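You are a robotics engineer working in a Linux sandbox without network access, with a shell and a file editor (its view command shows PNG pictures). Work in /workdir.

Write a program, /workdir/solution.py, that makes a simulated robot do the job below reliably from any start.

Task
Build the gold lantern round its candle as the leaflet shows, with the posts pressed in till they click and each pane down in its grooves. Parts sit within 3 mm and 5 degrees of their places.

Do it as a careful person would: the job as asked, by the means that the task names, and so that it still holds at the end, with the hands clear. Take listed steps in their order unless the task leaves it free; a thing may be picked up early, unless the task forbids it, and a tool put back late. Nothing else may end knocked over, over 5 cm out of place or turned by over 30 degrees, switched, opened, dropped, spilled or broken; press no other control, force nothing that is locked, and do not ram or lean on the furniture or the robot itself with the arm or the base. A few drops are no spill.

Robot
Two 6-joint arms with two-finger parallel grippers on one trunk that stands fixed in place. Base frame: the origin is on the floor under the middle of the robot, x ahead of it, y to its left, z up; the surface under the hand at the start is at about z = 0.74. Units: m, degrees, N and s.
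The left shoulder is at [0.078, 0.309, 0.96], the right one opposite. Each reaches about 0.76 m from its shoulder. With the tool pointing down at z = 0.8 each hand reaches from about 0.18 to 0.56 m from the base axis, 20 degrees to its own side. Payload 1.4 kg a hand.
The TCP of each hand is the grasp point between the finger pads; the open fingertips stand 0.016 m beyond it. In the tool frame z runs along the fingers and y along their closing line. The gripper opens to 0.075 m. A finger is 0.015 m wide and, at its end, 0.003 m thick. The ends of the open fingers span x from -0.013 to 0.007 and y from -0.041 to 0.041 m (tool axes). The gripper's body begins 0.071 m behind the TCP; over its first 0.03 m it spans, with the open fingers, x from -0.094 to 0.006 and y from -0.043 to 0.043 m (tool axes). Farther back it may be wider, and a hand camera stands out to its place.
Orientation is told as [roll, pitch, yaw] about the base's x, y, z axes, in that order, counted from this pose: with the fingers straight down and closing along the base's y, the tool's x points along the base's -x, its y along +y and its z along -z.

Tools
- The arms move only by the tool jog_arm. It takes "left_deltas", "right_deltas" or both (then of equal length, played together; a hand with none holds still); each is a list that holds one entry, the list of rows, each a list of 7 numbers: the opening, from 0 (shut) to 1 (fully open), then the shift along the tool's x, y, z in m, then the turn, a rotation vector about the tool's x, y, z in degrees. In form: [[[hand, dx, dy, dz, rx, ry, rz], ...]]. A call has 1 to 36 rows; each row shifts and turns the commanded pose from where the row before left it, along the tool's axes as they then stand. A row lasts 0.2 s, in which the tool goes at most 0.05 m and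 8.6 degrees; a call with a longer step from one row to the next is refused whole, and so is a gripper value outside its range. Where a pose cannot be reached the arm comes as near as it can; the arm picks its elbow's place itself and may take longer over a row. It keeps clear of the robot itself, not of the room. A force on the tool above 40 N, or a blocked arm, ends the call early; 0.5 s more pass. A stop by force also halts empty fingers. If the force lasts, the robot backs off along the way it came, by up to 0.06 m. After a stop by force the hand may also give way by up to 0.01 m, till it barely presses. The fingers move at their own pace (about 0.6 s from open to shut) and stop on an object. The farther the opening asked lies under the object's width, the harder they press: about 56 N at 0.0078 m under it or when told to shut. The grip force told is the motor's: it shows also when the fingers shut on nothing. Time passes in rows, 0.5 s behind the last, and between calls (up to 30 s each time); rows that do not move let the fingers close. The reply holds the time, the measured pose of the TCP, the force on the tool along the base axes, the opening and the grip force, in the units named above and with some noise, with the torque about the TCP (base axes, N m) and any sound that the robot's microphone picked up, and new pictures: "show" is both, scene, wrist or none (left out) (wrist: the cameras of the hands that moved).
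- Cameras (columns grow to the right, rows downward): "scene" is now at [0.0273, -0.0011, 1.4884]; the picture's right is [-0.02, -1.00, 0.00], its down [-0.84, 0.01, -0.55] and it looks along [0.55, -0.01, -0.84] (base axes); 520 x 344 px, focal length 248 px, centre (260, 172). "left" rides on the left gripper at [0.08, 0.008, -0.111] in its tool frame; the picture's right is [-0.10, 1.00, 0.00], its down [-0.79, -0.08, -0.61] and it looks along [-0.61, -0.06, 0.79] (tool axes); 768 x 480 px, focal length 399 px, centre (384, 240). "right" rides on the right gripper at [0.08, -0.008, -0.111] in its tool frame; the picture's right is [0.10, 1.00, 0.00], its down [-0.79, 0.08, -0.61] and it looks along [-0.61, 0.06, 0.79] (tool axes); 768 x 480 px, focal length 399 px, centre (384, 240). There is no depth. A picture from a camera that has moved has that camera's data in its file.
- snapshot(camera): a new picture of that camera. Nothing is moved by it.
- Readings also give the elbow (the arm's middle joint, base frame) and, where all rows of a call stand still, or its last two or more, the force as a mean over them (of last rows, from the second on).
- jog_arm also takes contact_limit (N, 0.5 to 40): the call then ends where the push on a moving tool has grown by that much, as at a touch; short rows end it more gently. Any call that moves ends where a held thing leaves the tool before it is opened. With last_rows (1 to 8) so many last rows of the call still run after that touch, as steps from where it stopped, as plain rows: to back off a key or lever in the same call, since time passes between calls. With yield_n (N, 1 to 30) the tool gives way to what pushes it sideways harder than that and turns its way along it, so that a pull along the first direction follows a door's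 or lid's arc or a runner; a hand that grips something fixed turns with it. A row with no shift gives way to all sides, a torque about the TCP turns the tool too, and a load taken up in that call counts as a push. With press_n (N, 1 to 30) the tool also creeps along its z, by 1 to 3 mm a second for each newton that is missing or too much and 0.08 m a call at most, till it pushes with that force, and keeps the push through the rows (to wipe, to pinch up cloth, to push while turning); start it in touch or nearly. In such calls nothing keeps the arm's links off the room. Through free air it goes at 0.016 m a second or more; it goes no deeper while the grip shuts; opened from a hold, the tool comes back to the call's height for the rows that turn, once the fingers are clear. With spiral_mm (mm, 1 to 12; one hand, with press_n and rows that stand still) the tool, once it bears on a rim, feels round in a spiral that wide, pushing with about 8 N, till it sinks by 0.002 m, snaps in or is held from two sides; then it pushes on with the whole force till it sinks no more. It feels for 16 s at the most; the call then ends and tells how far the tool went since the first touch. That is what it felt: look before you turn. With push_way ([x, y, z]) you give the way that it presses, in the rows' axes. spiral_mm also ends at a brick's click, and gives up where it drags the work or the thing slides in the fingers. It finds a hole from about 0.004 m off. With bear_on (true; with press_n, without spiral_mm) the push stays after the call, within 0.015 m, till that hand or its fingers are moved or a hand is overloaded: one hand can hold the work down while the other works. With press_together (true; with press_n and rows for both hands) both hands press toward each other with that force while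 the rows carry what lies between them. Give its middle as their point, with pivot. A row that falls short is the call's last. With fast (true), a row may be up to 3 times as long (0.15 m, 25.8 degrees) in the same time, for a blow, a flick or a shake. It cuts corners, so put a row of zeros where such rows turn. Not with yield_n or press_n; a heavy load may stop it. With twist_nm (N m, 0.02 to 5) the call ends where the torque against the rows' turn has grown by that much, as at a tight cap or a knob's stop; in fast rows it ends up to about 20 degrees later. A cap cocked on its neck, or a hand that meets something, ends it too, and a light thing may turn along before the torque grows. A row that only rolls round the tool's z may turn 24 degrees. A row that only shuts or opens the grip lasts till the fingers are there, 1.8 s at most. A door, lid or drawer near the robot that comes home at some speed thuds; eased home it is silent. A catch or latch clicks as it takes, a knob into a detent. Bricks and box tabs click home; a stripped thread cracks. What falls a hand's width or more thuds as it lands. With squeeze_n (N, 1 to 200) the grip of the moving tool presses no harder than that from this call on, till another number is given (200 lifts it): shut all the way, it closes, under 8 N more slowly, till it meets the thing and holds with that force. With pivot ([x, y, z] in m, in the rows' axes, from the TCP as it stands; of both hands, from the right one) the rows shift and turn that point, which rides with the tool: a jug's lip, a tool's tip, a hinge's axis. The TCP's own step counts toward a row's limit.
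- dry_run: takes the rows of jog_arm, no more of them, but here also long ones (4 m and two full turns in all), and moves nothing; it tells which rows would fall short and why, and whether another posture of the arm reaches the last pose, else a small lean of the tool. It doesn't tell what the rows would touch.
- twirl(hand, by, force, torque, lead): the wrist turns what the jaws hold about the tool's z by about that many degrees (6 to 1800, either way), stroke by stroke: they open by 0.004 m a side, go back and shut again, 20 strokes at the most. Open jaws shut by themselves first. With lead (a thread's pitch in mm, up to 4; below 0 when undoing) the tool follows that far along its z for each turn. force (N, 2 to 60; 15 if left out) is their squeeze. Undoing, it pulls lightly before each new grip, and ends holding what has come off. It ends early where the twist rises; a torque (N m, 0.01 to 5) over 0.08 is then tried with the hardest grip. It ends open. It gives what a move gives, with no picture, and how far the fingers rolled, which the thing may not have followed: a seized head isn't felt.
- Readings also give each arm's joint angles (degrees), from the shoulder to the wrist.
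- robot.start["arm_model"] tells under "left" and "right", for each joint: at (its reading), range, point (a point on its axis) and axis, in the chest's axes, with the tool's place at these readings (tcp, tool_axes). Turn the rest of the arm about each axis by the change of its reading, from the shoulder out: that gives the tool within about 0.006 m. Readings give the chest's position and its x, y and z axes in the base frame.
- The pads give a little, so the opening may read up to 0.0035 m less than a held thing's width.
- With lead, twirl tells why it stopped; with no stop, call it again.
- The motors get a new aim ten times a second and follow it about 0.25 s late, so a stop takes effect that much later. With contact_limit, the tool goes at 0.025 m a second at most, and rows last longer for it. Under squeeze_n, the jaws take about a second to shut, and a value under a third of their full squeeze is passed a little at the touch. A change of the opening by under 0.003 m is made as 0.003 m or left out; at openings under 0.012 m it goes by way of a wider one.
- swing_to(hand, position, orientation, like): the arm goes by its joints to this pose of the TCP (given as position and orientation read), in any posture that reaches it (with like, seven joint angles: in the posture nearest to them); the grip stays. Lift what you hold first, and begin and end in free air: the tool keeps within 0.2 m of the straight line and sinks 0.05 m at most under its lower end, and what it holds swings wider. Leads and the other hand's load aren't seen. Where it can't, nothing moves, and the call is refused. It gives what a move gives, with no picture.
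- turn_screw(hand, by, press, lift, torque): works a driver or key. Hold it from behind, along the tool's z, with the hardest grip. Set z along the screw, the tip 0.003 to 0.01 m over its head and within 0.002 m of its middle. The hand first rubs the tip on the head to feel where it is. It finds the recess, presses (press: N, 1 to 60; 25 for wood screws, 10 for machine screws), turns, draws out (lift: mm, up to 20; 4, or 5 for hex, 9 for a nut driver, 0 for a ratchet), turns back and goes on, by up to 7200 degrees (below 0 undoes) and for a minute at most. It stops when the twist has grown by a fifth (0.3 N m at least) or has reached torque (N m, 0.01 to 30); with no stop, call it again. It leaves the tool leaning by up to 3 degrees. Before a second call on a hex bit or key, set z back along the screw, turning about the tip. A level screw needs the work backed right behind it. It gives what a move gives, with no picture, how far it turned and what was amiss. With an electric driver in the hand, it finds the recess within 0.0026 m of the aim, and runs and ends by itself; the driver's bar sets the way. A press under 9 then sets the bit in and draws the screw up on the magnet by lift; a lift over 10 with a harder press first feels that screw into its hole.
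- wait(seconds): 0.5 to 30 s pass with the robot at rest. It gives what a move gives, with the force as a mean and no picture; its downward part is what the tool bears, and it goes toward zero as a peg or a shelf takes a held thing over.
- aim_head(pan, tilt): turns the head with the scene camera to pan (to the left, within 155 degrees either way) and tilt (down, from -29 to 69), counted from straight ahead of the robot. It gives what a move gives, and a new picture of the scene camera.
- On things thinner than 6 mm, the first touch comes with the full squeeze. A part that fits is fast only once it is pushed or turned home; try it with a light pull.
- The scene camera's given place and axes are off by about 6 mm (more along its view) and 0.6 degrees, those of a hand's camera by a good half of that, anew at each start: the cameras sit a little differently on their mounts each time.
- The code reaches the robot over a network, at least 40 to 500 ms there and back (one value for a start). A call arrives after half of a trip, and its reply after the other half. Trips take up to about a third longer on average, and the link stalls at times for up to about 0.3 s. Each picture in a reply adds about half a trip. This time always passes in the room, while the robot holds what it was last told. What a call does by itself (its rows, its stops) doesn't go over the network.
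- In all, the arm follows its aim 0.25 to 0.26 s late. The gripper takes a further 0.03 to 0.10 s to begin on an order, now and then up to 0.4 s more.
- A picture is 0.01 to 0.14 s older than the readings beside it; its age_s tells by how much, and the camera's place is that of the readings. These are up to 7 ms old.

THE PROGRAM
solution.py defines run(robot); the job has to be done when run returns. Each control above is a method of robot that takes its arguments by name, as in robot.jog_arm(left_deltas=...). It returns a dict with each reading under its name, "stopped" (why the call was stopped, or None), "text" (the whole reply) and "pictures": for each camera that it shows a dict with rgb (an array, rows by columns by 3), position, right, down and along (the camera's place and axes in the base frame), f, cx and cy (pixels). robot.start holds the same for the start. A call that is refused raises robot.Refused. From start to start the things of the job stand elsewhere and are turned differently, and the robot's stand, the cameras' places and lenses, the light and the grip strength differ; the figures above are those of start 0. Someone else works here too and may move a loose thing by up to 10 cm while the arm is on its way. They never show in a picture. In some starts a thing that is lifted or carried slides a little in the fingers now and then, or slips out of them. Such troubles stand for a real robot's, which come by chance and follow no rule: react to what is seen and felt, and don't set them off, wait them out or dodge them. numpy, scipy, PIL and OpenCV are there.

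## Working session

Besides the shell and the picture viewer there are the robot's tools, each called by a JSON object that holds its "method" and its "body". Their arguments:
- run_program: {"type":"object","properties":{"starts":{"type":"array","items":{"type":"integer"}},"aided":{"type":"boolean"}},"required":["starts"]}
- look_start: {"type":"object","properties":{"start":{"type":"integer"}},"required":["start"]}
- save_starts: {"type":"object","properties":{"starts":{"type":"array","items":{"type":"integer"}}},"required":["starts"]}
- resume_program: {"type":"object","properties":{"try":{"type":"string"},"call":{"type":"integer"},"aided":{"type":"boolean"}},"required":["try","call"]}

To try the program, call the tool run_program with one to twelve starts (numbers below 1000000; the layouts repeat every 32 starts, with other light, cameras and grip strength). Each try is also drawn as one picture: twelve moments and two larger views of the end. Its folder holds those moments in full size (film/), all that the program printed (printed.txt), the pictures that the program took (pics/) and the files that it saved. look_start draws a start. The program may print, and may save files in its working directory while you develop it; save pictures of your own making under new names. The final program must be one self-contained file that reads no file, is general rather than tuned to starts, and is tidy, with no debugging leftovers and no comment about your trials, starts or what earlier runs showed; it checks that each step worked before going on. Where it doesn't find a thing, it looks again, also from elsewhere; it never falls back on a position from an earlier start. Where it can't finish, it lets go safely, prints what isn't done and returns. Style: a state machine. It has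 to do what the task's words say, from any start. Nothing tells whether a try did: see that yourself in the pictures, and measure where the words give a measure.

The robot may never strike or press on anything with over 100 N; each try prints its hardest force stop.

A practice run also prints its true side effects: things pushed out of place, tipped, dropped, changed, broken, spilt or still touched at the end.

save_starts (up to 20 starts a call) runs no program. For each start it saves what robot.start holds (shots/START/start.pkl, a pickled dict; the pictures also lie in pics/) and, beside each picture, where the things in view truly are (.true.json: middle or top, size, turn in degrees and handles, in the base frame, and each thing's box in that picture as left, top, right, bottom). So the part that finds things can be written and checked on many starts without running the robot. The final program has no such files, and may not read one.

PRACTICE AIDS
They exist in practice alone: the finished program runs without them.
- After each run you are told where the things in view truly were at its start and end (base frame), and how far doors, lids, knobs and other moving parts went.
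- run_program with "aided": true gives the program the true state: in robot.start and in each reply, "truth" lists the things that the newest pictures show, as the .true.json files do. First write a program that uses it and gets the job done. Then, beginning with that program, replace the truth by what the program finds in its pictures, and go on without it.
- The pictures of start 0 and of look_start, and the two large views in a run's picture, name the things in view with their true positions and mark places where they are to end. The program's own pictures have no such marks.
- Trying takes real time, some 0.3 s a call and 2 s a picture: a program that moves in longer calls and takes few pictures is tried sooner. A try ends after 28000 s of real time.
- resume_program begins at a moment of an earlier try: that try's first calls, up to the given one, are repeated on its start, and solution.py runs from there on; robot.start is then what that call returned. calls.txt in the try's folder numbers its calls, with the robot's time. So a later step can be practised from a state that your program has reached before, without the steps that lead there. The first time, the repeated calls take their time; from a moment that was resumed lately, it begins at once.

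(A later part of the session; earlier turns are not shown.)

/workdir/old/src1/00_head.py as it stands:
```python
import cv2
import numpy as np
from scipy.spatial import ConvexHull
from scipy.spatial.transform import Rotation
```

```bash
cd /workdir && wc -l src/* dev/*.py dev/*.sh && cat src/00_head.py src/10_geometry.py src/12_kinematics.py
```

```text
    10 src/00_head.py
    90 src/10_geometry.py
    86 src/12_kinematics.py
    78 src/20_shapes_core.py
    21 src/22_gripper.py
    69 src/24_parts.py
   104 src/26_bulk.py
   106 src/28_belief.py
   216 src/30_vision.py
    85 src/32_search.py
   163 src/40_arm.py
    84 src/44_route.py
   179 src/48_bench.py
   234 src/52_plan.py
   265 src/56_skills.py
     4 src/58_hunt.py
   247 src/60_machine.py
  2041 dev/_all.py
     4 dev/a1.py
    19 dev/c1.py
    29 dev/c2.py
    44 dev/c3.py
    55 dev/cal_roof.py
    11 dev/cams.py
    12 dev/crop.py
    35 dev/e1.py
    17 dev/e2.py
     8 dev/ed.py
    24 dev/exp1.py
    21 dev/exp2.py
    34 dev/exp3.py
    27 dev/exp4.py
    35 dev/exp5.py
    23 dev/exp6.py
    18 dev/h1.py
    38 dev/kin.py
    18 dev/kin0.py
    27 dev/kin_.py
    29 dev/lib0.py
    43 dev/lib1.py
    43 dev/load.py
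    14 dev/mont.py
     9 dev/p1.py
    11 dev/p2.py
    28 dev/p3.py
    17 dev/r1.py
    32 dev/r2.py
    14 dev/r3.py
    13 dev/r4.py
    13 dev/rj.py
    19 dev/s1.py
    13 dev/s2.py
    10 dev/s3.py
    10 dev/show.py
    17 dev/survey.py
    14 dev/survey2.py
     8 dev/t1.py
    14 dev/t2.py
    13 dev/t3.py
    28 dev/t4.py
    28 dev/t5.py
    15 dev/t6.py
    12 dev/t7.py
     7 dev/t8.py
    25 dev/t9.py
   105 dev/tail.py
    46 dev/v.py
    40 dev/vis0.py
    40 dev/x1.py
    25 dev/x2.py
    32 dev/x3.py
    13 dev/x4.py
    16 dev/x5.py
    14 dev/z.py
    18 dev/zoom.py
     5 dev/lg.sh
     3 dev/mk.sh
  5437 total
import itertools

import cv2
import numpy as np
from scipy.sparse.csgraph import dijkstra
from scipy.spatial import ConvexHull
from scipy.spatial.transform import Rotation

TABLE = 0.74

# --------------------------------------------------------------------------
# Rigid geometry. Poses are 4 x 4 matrices in metres; angles are in degrees.
# --------------------------------------------------------------------------
X, Y, Z = np.eye(3)


def rot(vector):
    """Rotation matrix of a rotation vector in degrees."""
    return cv2.Rodrigues(np.radians(np.asarray(vector, float)))[0]


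def rotvec(R):
    return Rotation.from_matrix(R).as_rotvec(degrees=True)


def pose(R=np.eye(3), t=(0, 0, 0)):
    T = np.eye(4)
    T[:3, :3], T[:3, 3] = R, t
    return T


def shift(x=0.0, y=0.0, z=0.0):
    return pose(t=(x, y, z))


def spin(degrees):
    return pose(rot(Z * degrees))


def inv(T):
    return pose(T[:3, :3].T, -T[:3, :3].T @ T[:3, 3])


def carry(T, points):
    return np.asarray(points, float) @ T[:3, :3].T + T[:3, 3]


def nudge(x):
    """Small pose from three shifts in mm and three turns in degrees."""
    return pose(rot(x[3:6]), np.asarray(x[:3], float) / 1000)


def offset(T):
    """The inverse of nudge."""
    return np.r_[T[:3, 3] * 1000, rotvec(T[:3, :3])]


def about(point, T):
    """The motion T, done with its origin at a point."""
    return pose(t=point) @ T @ pose(t=-np.asarray(point))


def standing(x, y, yaw, z):
    return pose(rot(Z * yaw), (x, y, z))


def yaw_of(T):
    return np.degrees(np.arctan2(T[1, 0], T[0, 0]))


def lean_of(T):
    return np.degrees(np.arccos(np.clip(T[2, 2], -1, 1)))


def bearing(v):
    return np.degrees(np.arctan2(v[1], v[0]))


def heading(degrees):
    return rot(Z * degrees)[:, 0]


def wrap(degrees, period=360.0):
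    return (degrees + period / 2) % period - period / 2


def norm(v):
    return float(np.linalg.norm(v))


def unit(v):
    return np.asarray(v, float) / norm(v)


def blend(A, B, part):
    """The pose that lies a part of the straight way from A to B."""
    turn = rotvec(A[:3, :3].T @ B[:3, :3])
    return pose(A[:3, :3] @ rot(turn * part), A[:3, 3] + (B[:3, 3] - A[:3, 3]) * part)


# --------------------------------------------------------------------------
# The arms' kinematics, for many postures at once
# --------------------------------------------------------------------------
SIDES = {"left": 1, "right": -1}
DOWN = pose(np.diag([-1.0, 1, -1]))
JOINT_LOW = np.array([-148, -88, 20, -88, 2, -118.0])
JOINT_HIGH = np.array([173, 118, 175, 88, 178, 118.0])
JOINT_AXES = (2, 1, 1, 1, 0, 2)
UPPER_ARM, FOREARM, ELBOW_OFFSET, WRIST_LINK = 0.264, 0.245, 0.06, 0.074
HAND_TO_TCP = shift(-0.044, 0, -0.1663) @ DOWN


def arm_foot(side):
    return np.array([0.06, 0.3 * SIDES[side], 0.96])


def tool_pose(point, yaw, tilt=0.0):
    """Fingers down, then tilted to point along the heading yaw."""
    return pose(rot(Z * yaw) @ rot(-Y * tilt), point) @ DOWN


def turns(axis, degrees):
    T = np.tile(np.eye(4), (len(degrees), 1, 1))
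    a, b = (axis + 1) % 3, (axis + 2) % 3
    T[:, a, a] = T[:, b, b] = np.cos(np.radians(degrees))
    T[:, b, a] = np.sin(np.radians(degrees))
    T[:, a, b] = -T[:, b, a]
    return T


def joint_signs(side):
    s = SIDES[side]
    return np.array([-s, 1, 1, 1, s, s])


def arm_frames(side, q):
    """The frames of the six joints and of the tool, for each row of q."""
    angles = (np.atleast_2d(q) - [0, 0, 0, 180, 90, 0]) * joint_signs(side)
    links = (pose(t=arm_foot(side)), shift(0.02), shift(z=UPPER_ARM), shift(-ELBOW_OFFSET, 0, FOREARM),
             shift(z=-WRIST_LINK), np.eye(4))
    frames = [np.eye(4)]
    for link, axis, angle in zip(links, JOINT_AXES, angles.T):
        frames.append(frames[-1] @ link @ turns(axis, angle))
    return np.stack(frames[1:] + [frames[-1] @ HAND_TO_TCP], 1)


def joint_angles(side, tools):
    """Joint angles for tool poses; out of reach, those of the stretched arm."""
    s, hands = SIDES[side], np.reshape(tools, (-1, 4, 4)) @ inv(HAND_TO_TCP)
    w = hands[:, :3, 3] - arm_foot(side)
    swing = np.degrees(np.arctan2(w[:, 1], w[:, 0]))
    hands = turns(2, -swing) @ hands
    pitch = np.arctan2(hands[:, 0, 2], hands[:, 2, 2])
    sideways = -np.degrees(np.arcsin(np.clip(hands[:, 1, 2], -1, 1)))
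    out = np.hypot(w[:, 0], w[:, 1]) - 0.02 + WRIST_LINK * np.sin(pitch)
    up = w[:, 2] + WRIST_LINK * np.cos(pitch)
    lower = np.hypot(FOREARM, ELBOW_OFFSET)
    bend = np.arccos(np.clip((out ** 2 + up ** 2 - UPPER_ARM ** 2 - lower ** 2) / (2 * UPPER_ARM * lower), -1, 1))
    shoulder = np.degrees(np.arctan2(out, up) - np.arctan2(lower * np.sin(bend), UPPER_ARM + lower * np.cos(bend)))
    elbow = np.degrees(bend + np.arctan2(ELBOW_OFFSET, FOREARM))
    hands = turns(0, -sideways) @ turns(1, -np.degrees(pitch)) @ hands
    roll = np.degrees(np.arctan2(hands[:, 1, 0], hands[:, 0, 0]))
    wrist = wrap(np.degrees(pitch) - shoulder - elbow + 180)
    return np.stack([-s * swing, shoulder, elbow, wrist, 90 + s * sideways, s * roll], 1)


def joint_room(q):
    """Degrees left to the nearest joint limit."""
    return np.minimum(q - JOINT_LOW, JOINT_HIGH - q).min(-1)


def joint_torques(side, frames, points, force):
    """What a force at a point asks of each joint, in N m."""
    axes = np.stack([frames[:, joint, :3, axis] for joint, axis in enumerate(JOINT_AXES)], 1)
    return (axes * np.cross(points[:, None] - frames[:, :6, :3, 3], force)).sum(2) * joint_signs(side)


def weight_torques(side, q):
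    """Roughly what the arm's own weight asks of each joint."""
    frames = arm_frames(side, q)
    places = frames[:, :, :3, 3]
    masses = ((1, 1.0, (places[:, 1] + places[:, 2]) / 2), (2, 1.0, (places[:, 2] + places[:, 3]) / 2),
              (3, 0.45, places[:, 4]), (5, 0.9, places[:, 5] - 0.056 * frames[:, 5, :3, 2]))
    return sum(joint_torques(side, frames, at, -9.8 * mass * Z) * (np.arange(6) <= link) for link, mass, at in masses)
```

```bash
cd /workdir && cat src/20_shapes_core.py src/22_gripper.py src/24_parts.py src/26_bulk.py
```

```text
# --------------------------------------------------------------------------
# Shapes: convex solids that hide things, and edges that show in pictures
# --------------------------------------------------------------------------
def hull(points):
    """A convex solid, as the planes round some points given in mm."""
    planes = ConvexHull(np.asarray(points, float) / 1000).equations
    return planes[np.unique(planes.round(4), axis=0, return_index=True)[1]]


def corners(half_x, half_y, z, x=0.0, y=0.0):
    return [(x + a * half_x, y + b * half_y, z) for a, b in ((-1, -1), (1, -1), (1, 1), (-1, 1))]


def block(half_x, half_y, low, high, x=0.0, y=0.0):
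    return hull(corners(half_x, half_y, low, x, y) + corners(half_x, half_y, high, x, y))


def round_points(radius, z, count):
    angles = np.linspace(0, 2 * np.pi, count, endpoint=False)
    return np.stack([radius * np.cos(angles), radius * np.sin(angles), np.full(count, float(z))], 1)


def cylinder(radius, low, high):
    return hull(np.vstack([round_points(radius, z, 16) for z in (low, high)]))


def line(a, b, step=4.0, trim=1.5):
    """Edge samples (point, direction) between two points given in mm."""
    a, b = np.asarray(a, float), np.asarray(b, float)
    length, way = norm(b - a), unit(b - a)
    trim = min(trim, length / 4)
    places = np.linspace(trim, length - trim, max(2, int(round(length / step))))
    return np.hstack([(a + way * places[:, None]) / 1000, np.tile(way, (len(places), 1))])


def outline(points, step=4.0):
    return np.vstack([line(a, b, step) for a, b in zip(points, list(points[1:]) + [points[0]])])


def box_edges(half_x, half_y, low, high, step):
    bottom, top = corners(half_x, half_y, low), corners(half_x, half_y, high)
    return [outline(bottom, step), outline(top, step)] + [line(a, b, step) for a, b in zip(bottom, top)]


def circle(radius, z, count):
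    points = round_points(radius, z, count)
    return np.hstack([points / 1000, np.cross(Z, points) / radius])


def turned(edges, degrees):
    R = rot(Z * degrees)
    return np.hstack([edges[:, :3] @ R.T, edges[:, 3:] @ R.T])


def fourfold(edges):
    return np.vstack([turned(edges, 90 * k) for k in range(4)])


def flanks(radius, low, high, eye, step=3.0):
    """The two lines along which the eye sees an upright cylinder end."""
    spread = np.degrees(np.arccos(min(1.0, radius / 1000 / norm(eye[:2]))))
    feet = [heading(bearing(eye) + side * spread) * radius for side in (-1, 1)]
    return np.vstack([line(foot + Z * low, foot + Z * high, step) for foot in feet])


class Shape:
    """extra(eye) gives the edges that depend on the viewpoint. A warm shape
    is redder than whatever is usually behind it. Of a faint one, only the
    outline is sure to show."""

    def __init__(self, solids, edges=(), extra=None, warm=False, faint=False):
        self.solids, self.extra, self.warm, self.faint = list(solids), extra, warm, faint
        self.edges = np.vstack(list(edges)) if len(edges) else np.zeros((0, 6))

    def edges_from(self, eye):
        return self.edges if self.extra is None else np.vstack([self.edges, self.extra(eye)])


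def gripper_shape(side, opening):
    """A gripper in its tool frame. The left one mirrors the right one."""
    half, mirror = opening * 500, 1 if side == "right" else -1
    solids, edges = [block(50, 45, -101, -69, x=-44), block(4, 30, -70, -61, 1, -mirror * (half - 5))], []
    for sign in (-1, 1):
        def at(x, y, z):
            return x, sign * (y + half), z
        root = [at(6.8, 7.6, -12), at(6.8, 0.5, -12), at(-28, 0.6, -12), at(-28, 7.6, -12)]
        solids.append(hull(root + [at(x, y, 15.5) for x in (6.8, -4.6) for y in (0, 2.7)]))
        solids.append(hull(root + [at(x, y, z) for x in (6.8, -62) for y in (3, 25) for z in (-51, -68)]))
        edges += [line(at(6.8, 2.65, 15.2), at(6.8, 7.6, -12), 2.8),
                  line(at(6.8, 7.6, -12), at(6.8, 22.7, -48), 3),
                  line(at(-4.6, 0, 15.2), at(-18.2, 0.1, 0), 2.4),
                  line(at(-18.2, 0.1, 0), at(-40.2, 1.6, -25), 3.5),
                  line(at(6.8, 0.5, 15.2), at(6.8, 2.2, 15.2), 0.5, 0.2),
                  line(at(6.8, 0, 15.2), at(-4.6, 0, 15.2), 3.3)]
    if opening > 0.05:
        edges.append(line((4.3, mirror * (28 - half), -61.3), (4.3, mirror * (14 - half), -61.3), 1.5))
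    return Shape(solids), Shape([], edges)



def base_shape():
    side = [line((-63, 63, 19.8), (63, 63, 19.8), 4.5), line((-67.6, 67.6, 1.3), (67.6, 67.6, 1.3), 6),
            line((63, 63, 6), (63, 63, 19.8)), outline(corners(6.35, 6.35, 20, 48, 48), 3)]
    rings = [circle(24.85, 29, 36), circle(22.3, 29, 36), circle(24.9, 20, 36)]
    solids = [block(67.6, 67.6, 1, 5), block(63, 63, 5, 19.8), cylinder(24.85, 20, 29)]
    return Shape(solids, [fourfold(np.vstack(side))] + rings, warm=True)


def post_shape():
    """Its origin is at the shoulder, where the tenon begins."""
    low, high, top = (corners(r, r, z, 5.75, 5.75) for r, z in ((3.25, 0), (3.25, 116), (2, 120)))
    ribs = [hull(np.array(low + high + top) @ rot(Z * 90 * k)) for k in range(4)]
    side = [line(low[k], high[k], 8, 3) for k in (1, 2, 3)]
    side += [line(a, b, 9, 1) for a, b in ((top[1], top[2]), (top[2], top[3]), (low[1], low[2]), (low[2], low[3]),
                                          (high[2], top[2]), ((-2.5, 5, 120), (2.5, 5, 120)))]
    side += [line((6, 6, -1), (6, 6, -10), 2.5), line((-4.2, 4.2, -13), (4.2, 4.2, -13), 2.5)]
    tenon = hull(corners(6, 6, 0) + corners(6, 6, -10) + corners(4.2, 4.2, -13))
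    return Shape(ribs + [block(5, 5, 0, 120), tenon], [fourfold(np.vstack(side))], warm=True)


def pane_shape():
    """Its origin is at the middle of its lower edge, which runs along x."""
    def node(i, j):
        return 35.3 * i, 0, 3.2 + 37 * j
    wires = [line(node(i, 0), node(i, 3), 7, 4) for i in (-1, 1)]
    wires += [line(node(-1, j), node(1, j), 7, 4) for j in (0, 3)]
    wires += [line(node(i + 0.5, j + 0.5), node(i + a, j + b), 20, 7)
              for i in (-1, 0) for j in range(3) for a in (0, 1) for b in (0, 1)]
    wires = np.vstack(wires)

    def wire_flanks(eye):
        way = np.cross(wires[:, 3:], eye - wires[:, :3])
        way = np.hstack([way / np.linalg.norm(way, axis=1)[:, None] * 0.00115, 0 * way])
        near = wires + [0, np.sign(eye[1]) * 0.0021, 0, 0, 0, 0]
        facing = abs(unit(eye - [0, 0, 0.06])[1]) > 0.2
        return np.vstack([near + way, near - way]) if facing else np.zeros((0, 6))
    return Shape([block(42.4, 2, 0, 117)], box_edges(42.4, 2, 0, 117, 4.5), wire_flanks)


def roof_shape():
    levels = [(63.1, 0), (63.6, 10.6), (30, 24), (10.9, 40)]
    side = [line((-a, a, z), (a, a, z), 5) for a, z in levels]
    side += [line((a, a, z), (b, b, w)) for (a, z), (b, w) in zip(levels, levels[1:])]
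    rings = [corners(a, a, z) for a, z in levels]
    ball = np.vstack([round_points(13.6 * np.cos(k), 58.7 + 13.6 * np.sin(k), 8) for k in (-1.2, -0.4, 0.4, 1.2)])

    def ball_outline(eye):
        centre = Z * 0.0587
        way = unit(eye - centre)
        across = unit(np.cross(way, Z))
        R, ring = np.stack([across, np.cross(way, across), way]), circle(14.1, 0, 20)
        return np.hstack([ring[:, :3] @ R + centre, ring[:, 3:] @ R])
    solids = [hull(rings[0] + rings[1] + rings[2]), hull(rings[2] + rings[3]), hull(ball)]
    return Shape(solids, [fourfold(np.vstack(side))], ball_outline, warm=True, faint=True)


def candle_shape():
    return Shape([cylinder(20, 0, 61.5), cylinder(3.5, 61.5, 80)], [circle(20, 0, 36), circle(20, 61.5, 36)],
                 lambda eye: flanks(20, 0, 61.5, eye))


def block_shape(half_x, half_y, height):
    return Shape([block(half_x, half_y, 0, height)], box_edges(half_x, half_y, 0, height, 6), warm=True)


SHAPES = {"base": base_shape(), "post": post_shape(), "pane": pane_shape(), "roof": roof_shape(),
          "candle": candle_shape(), "post block": block_shape(115, 28, 19.7),
          "pane block": block_shape(55, 95, 25.7)}
# --------------------------------------------------------------------------
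# Bulk, for keeping clear: boxes for what stands, balls for what moves
# --------------------------------------------------------------------------
def lattice(xs, ys, zs):
    return np.array(list(itertools.product(xs, ys, zs)), float)


def border(half_x, half_y, z, step):
    points = corners(half_x, half_y, z)
    return np.vstack([line(a, b, step, 0)[:-1, :3] for a, b in zip(points, points[1:] + points[:1])]) * 1000


def balls(*groups):
    """Rows of centre and radius in m, from groups of (points, radius) in mm."""
    return np.vstack([np.c_[np.reshape(points, (-1, 3)), np.full(np.size(points) // 3, r)] for points, r in groups]) / 1000


# Half length, half width, bottom, top and corner radius, in mm.
BOXES = {"base": [(68, 68, 0, 5, 0), (65, 65, 5, 20, 0), (25, 25, 20, 29, 25)],
         "candle": [(20, 20, 0, 62, 20), (4, 4, 62, 80, 4)],
         "post": [(9, 9, -13, 120, 0)],
         "pane": [(42.5, 2, 0, 117, 0)],
         "roof": [(63.5, 63.5, 0, 12, 0), (48, 48, 12, 22, 0), (28, 28, 22, 31, 0), (16, 16, 31, 41, 0),
                  (13, 13, 41, 72, 13)],
         "post block": [(115, 28, 0, 20, 0)],
         "pane block": [(55, 95, 0, 26, 0)],
         "platform": [(160, 440, 0, 45, 0), (35, 40, 45, 700, 30)]}
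BALLS = {"base": balls((border(58, 58, 10, 17), 10)),
         "candle": balls((lattice([0], [0], (20, 45, 60)), 20), (round_points(16, 4, 8), 4)),
         "post": balls((lattice([0], [0], range(8, 115, 15)), 12), ((0, 0, -6), 7)),
         "pane": balls((border(40, 56, 0, 12)[:, [0, 2, 1]] + [0, 0, 58.5], 2.5),
                       (lattice((-20, 0, 20), [0], (20, 45, 70)), 2.5)),
         "roof": balls((border(57, 57, 6, 15), 6), (lattice((-30, 0, 30), (-30, 0, 30), [12]), 12)),
         "post block": balls((border(105, 18, 10, 18), 10)),
         "pane block": balls((border(42, 82, 13, 20), 13))}
PLATFORM = shift(z=0.85)
PLATFORM_SHAPE = Shape([block(150, 440, -100, 12)])
HAND_BALLS = balls((lattice((-79, -56, -33, -9), (-30, 0, 30), [-86]), 19), (lattice([-44], [0], (-120, -160)), 36),
                   ((84, 0, -122), 30), ((45, 0, -128), 20), ((12, 0, -122), 20))
FINGER_BALLS = balls(([(5.2, 1.4, 14), (-3.4, 1.4, 14)], 1.6), (lattice((4.5, -3, -11), [2.2], [5]), 2.4),
                     (lattice((3.8, -7, -18), [3], [-4]), 3.2), (lattice((3, -10, -24), [4], [-13]), 4.2),
                     (lattice((0, -16, -33), [7], [-25]), 7), (lattice((-3, -22, -42), [11], [-40]), 10),
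                     (lattice((-6, -28, -50), [14], [-56]), 13))
LIMB_BALLS = {1: balls((lattice([0], [0], (70, 135, 200)), 42)),
              2: balls(((0, 0, 0), 55), (lattice([-60], [0], (45, 95, 145, 195, 245)), 38)),
              3: balls(((0, 0, -65), 42))}
LIMB_SHAPES = {1: Shape([block(40, 40, 0, 290)]), 2: Shape([block(36, 36, -10, 275, x=-55)]),
               3: Shape([block(40, 36, -105, 30)]),
               6: Shape([block(34, 34, -195, -101, x=-44), block(50, 24, -145, -113, x=58)])}


def moved_balls(T, rows):
    """Balls carried by one pose or by many."""
    centres = rows[:, :3] @ np.swapaxes(T[..., :3, :3], -1, -2) + T[..., None, :3, 3]
    return np.concatenate([centres, np.broadcast_to(rows[:, 3:], centres.shape[:-1] + (1,))], -1)


def arm_balls(frames, opening, load=()):
    """The balls of an arm in many postures; load is given in the tool's frame."""
    finger = FINGER_BALLS + [0, opening / 2, 0, 0]
    hand = np.vstack([HAND_BALLS, finger, finger * [1, -1, 1, 1], *load])
    return np.concatenate([moved_balls(frames[:, link], rows) for link, rows in [*LIMB_BALLS.items(), (6, hand)]], 1)


def self_gaps(side, rows):
    """How far the hand, among an arm's balls, is from that arm's foot and upper arm."""
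    hand = rows[..., sum(map(len, LIMB_BALLS.values())):, :]
    foot = np.broadcast_to(np.c_[arm_foot(side) - np.outer((0, 0.05), Z), (0.06, 0.06)], rows.shape[:-2] + (2, 4))
    near = np.concatenate([foot, rows[..., :len(LIMB_BALLS[1]), :]], -2)
    spans = np.linalg.norm(hand[..., :, None, :3] - near[..., None, :, :3], axis=-1)
    return (spans - hand[..., :, None, 3] - near[..., None, :, 3]).min((-1, -2)) - 0.008


def shunned(rows):
    """An arm's balls as the other arm has to treat them: fewer, and larger."""
    rows = rows.reshape(-1, 4)
    return rows[(rows[:, 3] > 0.0095) | (rows[:, 3] < 0.002)] + [0, 0, 0, 0.024]


class Obstacles:
    """The table, the robot's platform, things given as (kind, pose), and balls.
    For the arm of a given side, its own body counts too."""

    def __init__(self, things, other_balls=(), table=True, side=None):
        self.things, self.balls = [("platform", PLATFORM)] + list(things), other_balls
        self.floor, self.side = TABLE if table else 0.0, side

    def gaps(self, rows):
        """The least gap for each set of balls."""
        centres, radii = rows[..., :3], rows[..., 3]
        gaps = centres[..., 2] - self.floor
        for kind, T in self.things:
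            local = (centres - T[:3, 3]) @ T[:3, :3] * 1000
            for half_x, half_y, low, high, radius in BOXES[kind]:
                x, y = np.abs(local[..., 0]) - half_x + radius, np.abs(local[..., 1]) - half_y + radius
                flat = np.hypot(np.maximum(x, 0), np.maximum(y, 0)) + np.minimum(np.maximum(x, y), 0) - radius
                up = np.abs(local[..., 2] - (low + high) / 2) - (high - low) / 2
                gap = np.hypot(np.maximum(flat, 0), np.maximum(up, 0)) + np.minimum(np.maximum(flat, up), 0)
                gaps = np.minimum(gaps, gap / 1000)
        for ball in self.balls:
            gaps = np.minimum(gaps, np.sqrt(((centres - ball[:3]) ** 2).sum(-1)) - ball[3])
        return np.minimum((gaps - radii).min(-1), self_gaps(self.side, rows) if self.side else 1.0)
```

```bash
cd /workdir && cat src/28_belief.py src/30_vision.py
```

```text
# --------------------------------------------------------------------------
# What is believed about the places of cameras, hands and things
# --------------------------------------------------------------------------
def doubt(across, up, tilt, yaw):
    """Standard deviations, in mm and degrees, of a nudge."""
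    return np.array([across, across, up, tilt, tilt, yaw], float)


class Belief:
    """All estimated values, with their joint covariance."""

    def __init__(self):
        self.x, self.covariance = np.zeros(0), np.zeros((0, 0))

    def add(self, sigma):
        slots = slice(len(self.x), len(self.x) + len(sigma))
        self.x = np.pad(self.x, (0, len(sigma)))
        self.covariance = np.pad(self.covariance, (0, len(sigma)))
        self.loosen(slots, sigma)
        return slots

    def loosen(self, slots, sigma, keep=1.0):
        """Keep a part of what is known of some values, and add doubt."""
        self.x[slots] *= keep
        self.covariance[slots] *= keep
        self.covariance[:, slots] *= keep
        self.covariance[slots, slots] += np.diag(np.square(sigma))

    def expect_small(self, slope, sigma):
        """Take it that slope @ x is zero, give or take sigma."""
        cross = self.covariance @ slope.T
        self.covariance -= cross @ np.linalg.solve(slope @ cross + sigma ** 2 * np.eye(len(slope)), cross.T)

    def save(self):
        return self.x.copy(), self.covariance.copy()

    def restore(self, saved):
        self.x, self.covariance = saved[0].copy(), saved[1].copy()


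class Room:
    """The frame in which all poses are finally given."""

    def pose(self):
        return np.eye(4)

    def slope(self):
        return 0.0

    def loosen(self, sigma):
        pass


ROOM = Room()


class Node:
    """Something whose pose, relative to a parent, is estimated."""

    def __init__(self, belief, sigma, local=np.eye(4)):
        self.belief, self.slots = belief, belief.add(sigma)
        self.parent, self.local, self.pivot = ROOM, local, np.eye(4)

    def relative(self, x):
        return self.local @ self.pivot @ nudge(x) @ inv(self.pivot)

    def pose(self):
        return self.parent.pose() @ self.relative(self.belief.x[self.slots])

    def point(self):
        return self.pose()[:3, 3]

    def slope(self):
        """The twist (m, radians, about the room's origin) for a unit change of each value."""
        x = self.belief.x[self.slots]
        above, slope = self.parent.pose(), np.zeros((6, len(self.belief.x))) + self.parent.slope()
        back = inv(above @ self.relative(x))
        for k, step in enumerate(np.eye(len(x)) * 1e-4):
            D = (above @ self.relative(x + step) @ back - np.eye(4)) * 1e4
            slope[:, self.slots.start + k] = [*D[:3, 3], D[2, 1], D[0, 2], D[1, 0]]
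        return slope

    def loosen(self, sigma):
        self.belief.loosen(self.slots, sigma)


class Thing(Node):
    def __init__(self, belief, kind, shape=None):
        super().__init__(belief, np.zeros(6))
        self.kind, self.shape = kind, shape or SHAPES[kind]
        self.known, self.sigma, self.misses = False, np.zeros(6), 0

    def put(self, parent, local, sigma, pivot=np.eye(4)):
        """Begin anew from this pose. The doubt applies in the frame pivot, given in the thing's."""
        self.parent, self.local, self.sigma, self.pivot, self.known = parent, local, sigma, pivot, True
        self.belief.loosen(self.slots, sigma, keep=0.0)

    def lose(self):
        """Give it up for lost, keeping only its last pose."""
        self.put(ROOM, self.pose(), np.zeros(6))
        self.known = False

    def placed(self):
        return self.known and (not isinstance(self.parent, Thing) or self.parent.placed())


# --------------------------------------------------------------------------
# Pictures, and fitting the edges of known shapes to them
# --------------------------------------------------------------------------
class View:
    """A picture, and the node that stands for its camera."""

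    def __init__(self, picture, camera, noise=1.5):
        self.camera, self.noise = camera, noise
        self.f = float(picture["f"])
        self.centre = np.array([picture["cx"], picture["cy"]], float) - 0.5
        self.size = np.array(picture["rgb"].shape[1::-1])
        r, g, b = cv2.split(cv2.GaussianBlur(picture["rgb"].astype(np.float32), (0, 0), 0.7))
        grey = (r + g + b) / 3
        self.channels = cv2.merge([grey, 1.2 * (r - b), 1.2 * (r + b - 2 * g)])
        r, g, b = np.log(r + 12), np.log(g + 12), np.log(b + 12)
        self.tints = cv2.merge([r - b, r + b - 2 * g, np.log(grey + 12)])

    def pixels(self, points):
        """Pixels of points given in the camera's frame."""
        return points[..., :2] / np.maximum(points[..., 2:], 1e-3) * self.f + self.centre

    def rays(self, pixels):
        """Directions, in the camera's frame, through pixels."""
        flat = (np.asarray(pixels, float) - self.centre) / self.f
        return np.concatenate([flat, np.ones_like(flat[..., :1])], -1)

    def inside(self, pixels, margin=0):
        return np.all((pixels >= margin) & (pixels <= self.size - 1 - margin), -1)


def camera_pose(picture):
    axes = np.array([picture["right"], picture["down"], picture["along"]], float).T
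    return pose(Rotation.from_matrix(axes).as_matrix(), picture["position"])


def sample(image, pixels):
    """Values of an image at a two-dimensional array of pixels."""
    pixels = np.asarray(pixels, np.float32)
    return cv2.remap(image, pixels[..., 0], pixels[..., 1], cv2.INTER_LINEAR,
                     borderMode=cv2.BORDER_REPLICATE)


def blocked(solids, eye, points, grow):
    """Which points the convex solids, grown by a margin, hide from the eye."""
    hidden = np.zeros(len(points), bool)
    for planes in solids:
        at_eye = planes[:, :3] @ eye + planes[:, 3] - grow
        at_point = points @ planes[:, :3].T + planes[:, 3] - grow
        slope = at_point - at_eye
        cross = -at_eye / np.where(np.abs(slope) < 1e-12, 1e-12, slope)
        enter = np.where(slope < 0, cross, 0).max(1)
        leave = np.where(slope >= 0, cross, 1).min(1)
        hidden |= (enter > 0) & (enter < np.minimum(leave, 1))
    return hidden


def hidden_by(screens, eye, points):
    """Which points are hidden by screens, each a shape, its pose and a margin."""
    hidden = np.zeros(len(points), bool)
    for shape, T, margin in screens:
        back = inv(T)
        hidden[~hidden] = blocked(shape.solids, carry(back, eye), carry(back, points[~hidden]), margin)
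    return hidden


def visible_edges(view, things, screens):
    """The edge samples that a view should show, no closer than three pixels:
    their points and directions in the room, and the numbers of their things."""
    camera = view.camera.pose()
    eye, back = camera[:3, 3], inv(camera)
    poses = [thing.pose() for thing in things]
    found = [np.zeros((0, 7))]
    for number, (thing, T) in enumerate(zip(things, poses)):
        own_eye = carry(inv(T), eye)
        edges = thing.shape.edges_from(own_eye)
        seen = carry(back @ T, edges[:, :3])
        edges = edges[(seen[:, 2] > 0.02) & view.inside(view.pixels(seen), 3)]
        edges = edges[~blocked(thing.shape.solids, own_eye, edges[:, :3], -0.0003)]
        found.append(np.c_[carry(T, edges[:, :3]), edges[:, 3:] @ T[:3, :3].T, np.full(len(edges), number)])
    found = np.vstack(found)
    found = found[~hidden_by(screens, eye, found[:, :3])]
    for number, (thing, T) in enumerate(zip(things, poses)):
        found = found[(found[:, 6] == number) | ~hidden_by([(thing.shape, T, -0.0002)], eye, found[:, :3])]
    cells = view.pixels(carry(back, found[:, :3])) // 3
    found = found[np.sort(np.unique(cells @ [1, 1000], return_index=True)[1])]
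    return found[:, :3], found[:, 3:6], found[:, 6].astype(int)


class Samples:
    """A view's edge samples: pixels, normals, and how far each moves along its
    normal for a unit change of each estimated value."""

    def __init__(self, view, things, screens, slopes):
        points, ways, self.numbers = visible_edges(view, things, screens)
        camera = view.camera.pose()
        seen = carry(inv(camera), points)
        self.view, self.pixels = view, view.pixels(seen)
        along = view.pixels(seen + ways @ camera[:3, :3] * 1e-4) - self.pixels
        self.normals = along[:, ::-1] * [1, -1] / (np.linalg.norm(along, axis=1)[:, None] + 1e-9)
        push = np.c_[self.normals, -(self.normals * seen[:, :2]).sum(1) / seen[:, 2]] * view.f / seen[:, 2:]
        push = push @ camera[:3, :3].T
        wrench = np.c_[push, np.cross(points, push)]
        self.slope, self.signs = -wrench @ slopes[view.camera], np.zeros(len(points))
        for number in np.unique(self.numbers):
            own, thing = self.numbers == number, things[number]
            self.slope[own] += wrench[own] @ slopes[thing]
            if thing.shape.warm:
                behind = [carry(camera, view.rays(self.pixels[own] + self.normals[own] * k) * (seen[own, 2:] + 0.3))
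                          for k in (-2, 2)]
                covered = [hidden_by([(thing.shape, thing.pose(), 0)], camera[:3, 3], far) for far in behind]
                self.signs[own] = covered[0] * 1.0 - covered[1]

    def profiles(self, reach):
        """Edge strength along each normal. A sign tells that the colour gets less
        warm along the normal, as it does from gold to the background."""
        steps = np.arange(-reach - 1, reach + 2)
        track = self.pixels[:, None] + self.normals[:, None] * steps[None, :, None]
        along = self.normals[:, None, ::-1] * [1.5, -1.5]
        values = sum(sample(self.view.channels, track + along * k) for k in (-1, 0, 1)) / 3
        change = values[:, 2:] - values[:, :-2]
        size = np.linalg.norm(change, axis=2)
        agree = -change[..., 1] / (size + 1e-6) * self.signs[:, None]
        strength = size / (cv2.blur(values[..., 0], (9, 1))[:, 1:-1] + 25)
        strength *= np.where(self.signs[:, None] != 0, np.clip(0.55 + agree, 0.15, 1.3), 1)
        return strength * self.view.inside(track[:, 1:-1], 1)


def nearest_peaks(strength, spread):
    """For each sample and each offset: the best edge nearby and its weight."""
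    n, width = strength.shape
    left, mid, right = strength[:, :-2], strength[:, 1:-1], strength[:, 2:]
    is_peak = (mid > left) & (mid >= right) & (mid > 0.035)
    fine = 0.5 * (left - right) / np.minimum(left - 2 * mid + right, -1e-6)
    steps = np.arange(width) - width // 2
    places = steps[1:-1] + np.clip(fine, -0.5, 0.5)
    weights = np.where(is_peak, mid ** 2 / (mid ** 2 + 0.10 ** 2), 0)
    best = np.argsort(-weights, 1)[:, :8]
    places, weights = np.take_along_axis(places, best, 1), np.take_along_axis(weights, best, 1)
    near = weights[:, None] / (1 + ((places[:, None] - steps[None, :, None]) / spread) ** 2)
    pick = near.argmax(2)
    return np.take_along_axis(places, pick, 1), np.take_along_axis(weights, pick, 1)


def best_step(J, strength, noise, used, tries, spreads):
    """The step, in standard deviations, that lays the samples on the strongest
    edges, tried from many random beginnings. used is the step already taken."""
    reach, size, rows = strength.shape[1] // 2, J.shape[1], np.arange(len(J))
    outer = (J[:, :, None] * J[:, None, :]).reshape(len(J), -1)
    steps = np.random.default_rng(0).normal(size=(tries, size)) - used
    steps *= np.minimum(1, 0.6 * reach / (np.sqrt(((steps @ J.T) ** 2).mean(1)) + 1e-9))[:, None]
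    steps[0] = 0
    for spread in spreads:
        places, weights = nearest_peaks(strength, spread)
        for _ in range(4):
            at = steps @ J.T
            index = np.clip(np.rint(at).astype(int) + reach, 0, 2 * reach)
            aim, weight = places[rows, index], weights[rows, index]
            near = 1 / (1 + ((aim - at) / spread) ** 2)
            trust = weight * near ** 2 / noise ** 2
            H = (trust @ outer).reshape(-1, size, size) + np.eye(size)
            steps = np.linalg.solve(H, ((trust * aim) @ J - used)[..., None])[..., 0]
        scores = (weight * near).sum(1) - ((used + steps) ** 2).sum(1)
        order = np.argsort(-scores)
        steps, best = steps[order[:len(order) // 3 + 1]], order[0]
    return steps[0], H[best], (np.abs(aim - at)[best] < 1.3) & (weight[best] > 0.2)


class Fit:
    """For each thing, which of its edge samples in view met an edge."""

    def __init__(self, met):
        self.met = met

    def count(self, thing):
        return len(self.met.get(thing, ()))

    def share(self, *things):
        met = np.concatenate([self.met.get(thing, ()) for thing in things or self.met] + [()])
        return float(met.mean()) if len(met) else 0.0


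def fit_edges(belief, views, things, screens):
    """Change the belief so that the things' edges lie on those in the pictures.
    screens() gives what else hides them."""
    prior = belief.x.copy()
    values, vectors = np.linalg.eigh(belief.covariance)
    root = vectors * np.sqrt(np.maximum(values, 0))
    used = np.zeros(len(prior))
    slopes = {node: node.slope() @ root for node in things + [view.camera for view in views]}
    for stage, spreads in enumerate(((5, 3, 1.5), (2, 1.2), (1.0,))):
        groups = [Samples(view, things, screens(), slopes) for view in views]
        groups = [group for group in groups if len(group.pixels)]
        if not groups:
            return Fit({})
        J = np.vstack([group.slope for group in groups])
        ways = np.linalg.eigh(J.T @ J)[1][:, ::-1]
        effects = np.abs(J @ ways).max(0)
        reach, tries, keep = 6, 1, effects >= min(0.03, effects.max())
        if stage == 0:
            range_px = np.percentile(np.linalg.norm(J, axis=1), 90)
            reach, tries = int(np.clip(3 * range_px + 3, 6, 60)), int(np.clip(3 * range_px ** 2, 12, 400))
            keep = effects >= min(max(0.7, np.sort(effects)[-min(18, len(effects))]), effects.max())
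        ways = ways[:, keep]
        strength = np.vstack([group.profiles(reach) for group in groups])
        noise = np.concatenate([np.full(len(group.pixels), group.view.noise) for group in groups])
        step, H, met = best_step(J @ ways, strength, noise, used @ ways, tries, spreads)
        used += ways @ step
        belief.x = prior + root @ used
    learnt = root @ ways
    belief.covariance = belief.covariance - learnt @ (np.eye(len(H)) - np.linalg.inv(H)) @ learnt.T
    numbers = np.concatenate([group.numbers for group in groups])
    outlines = np.concatenate([group.signs != 0 for group in groups])
    return Fit({thing: met[(numbers == number) & (outlines | (not thing.shape.faint))]
                for number, thing in enumerate(things)})
```

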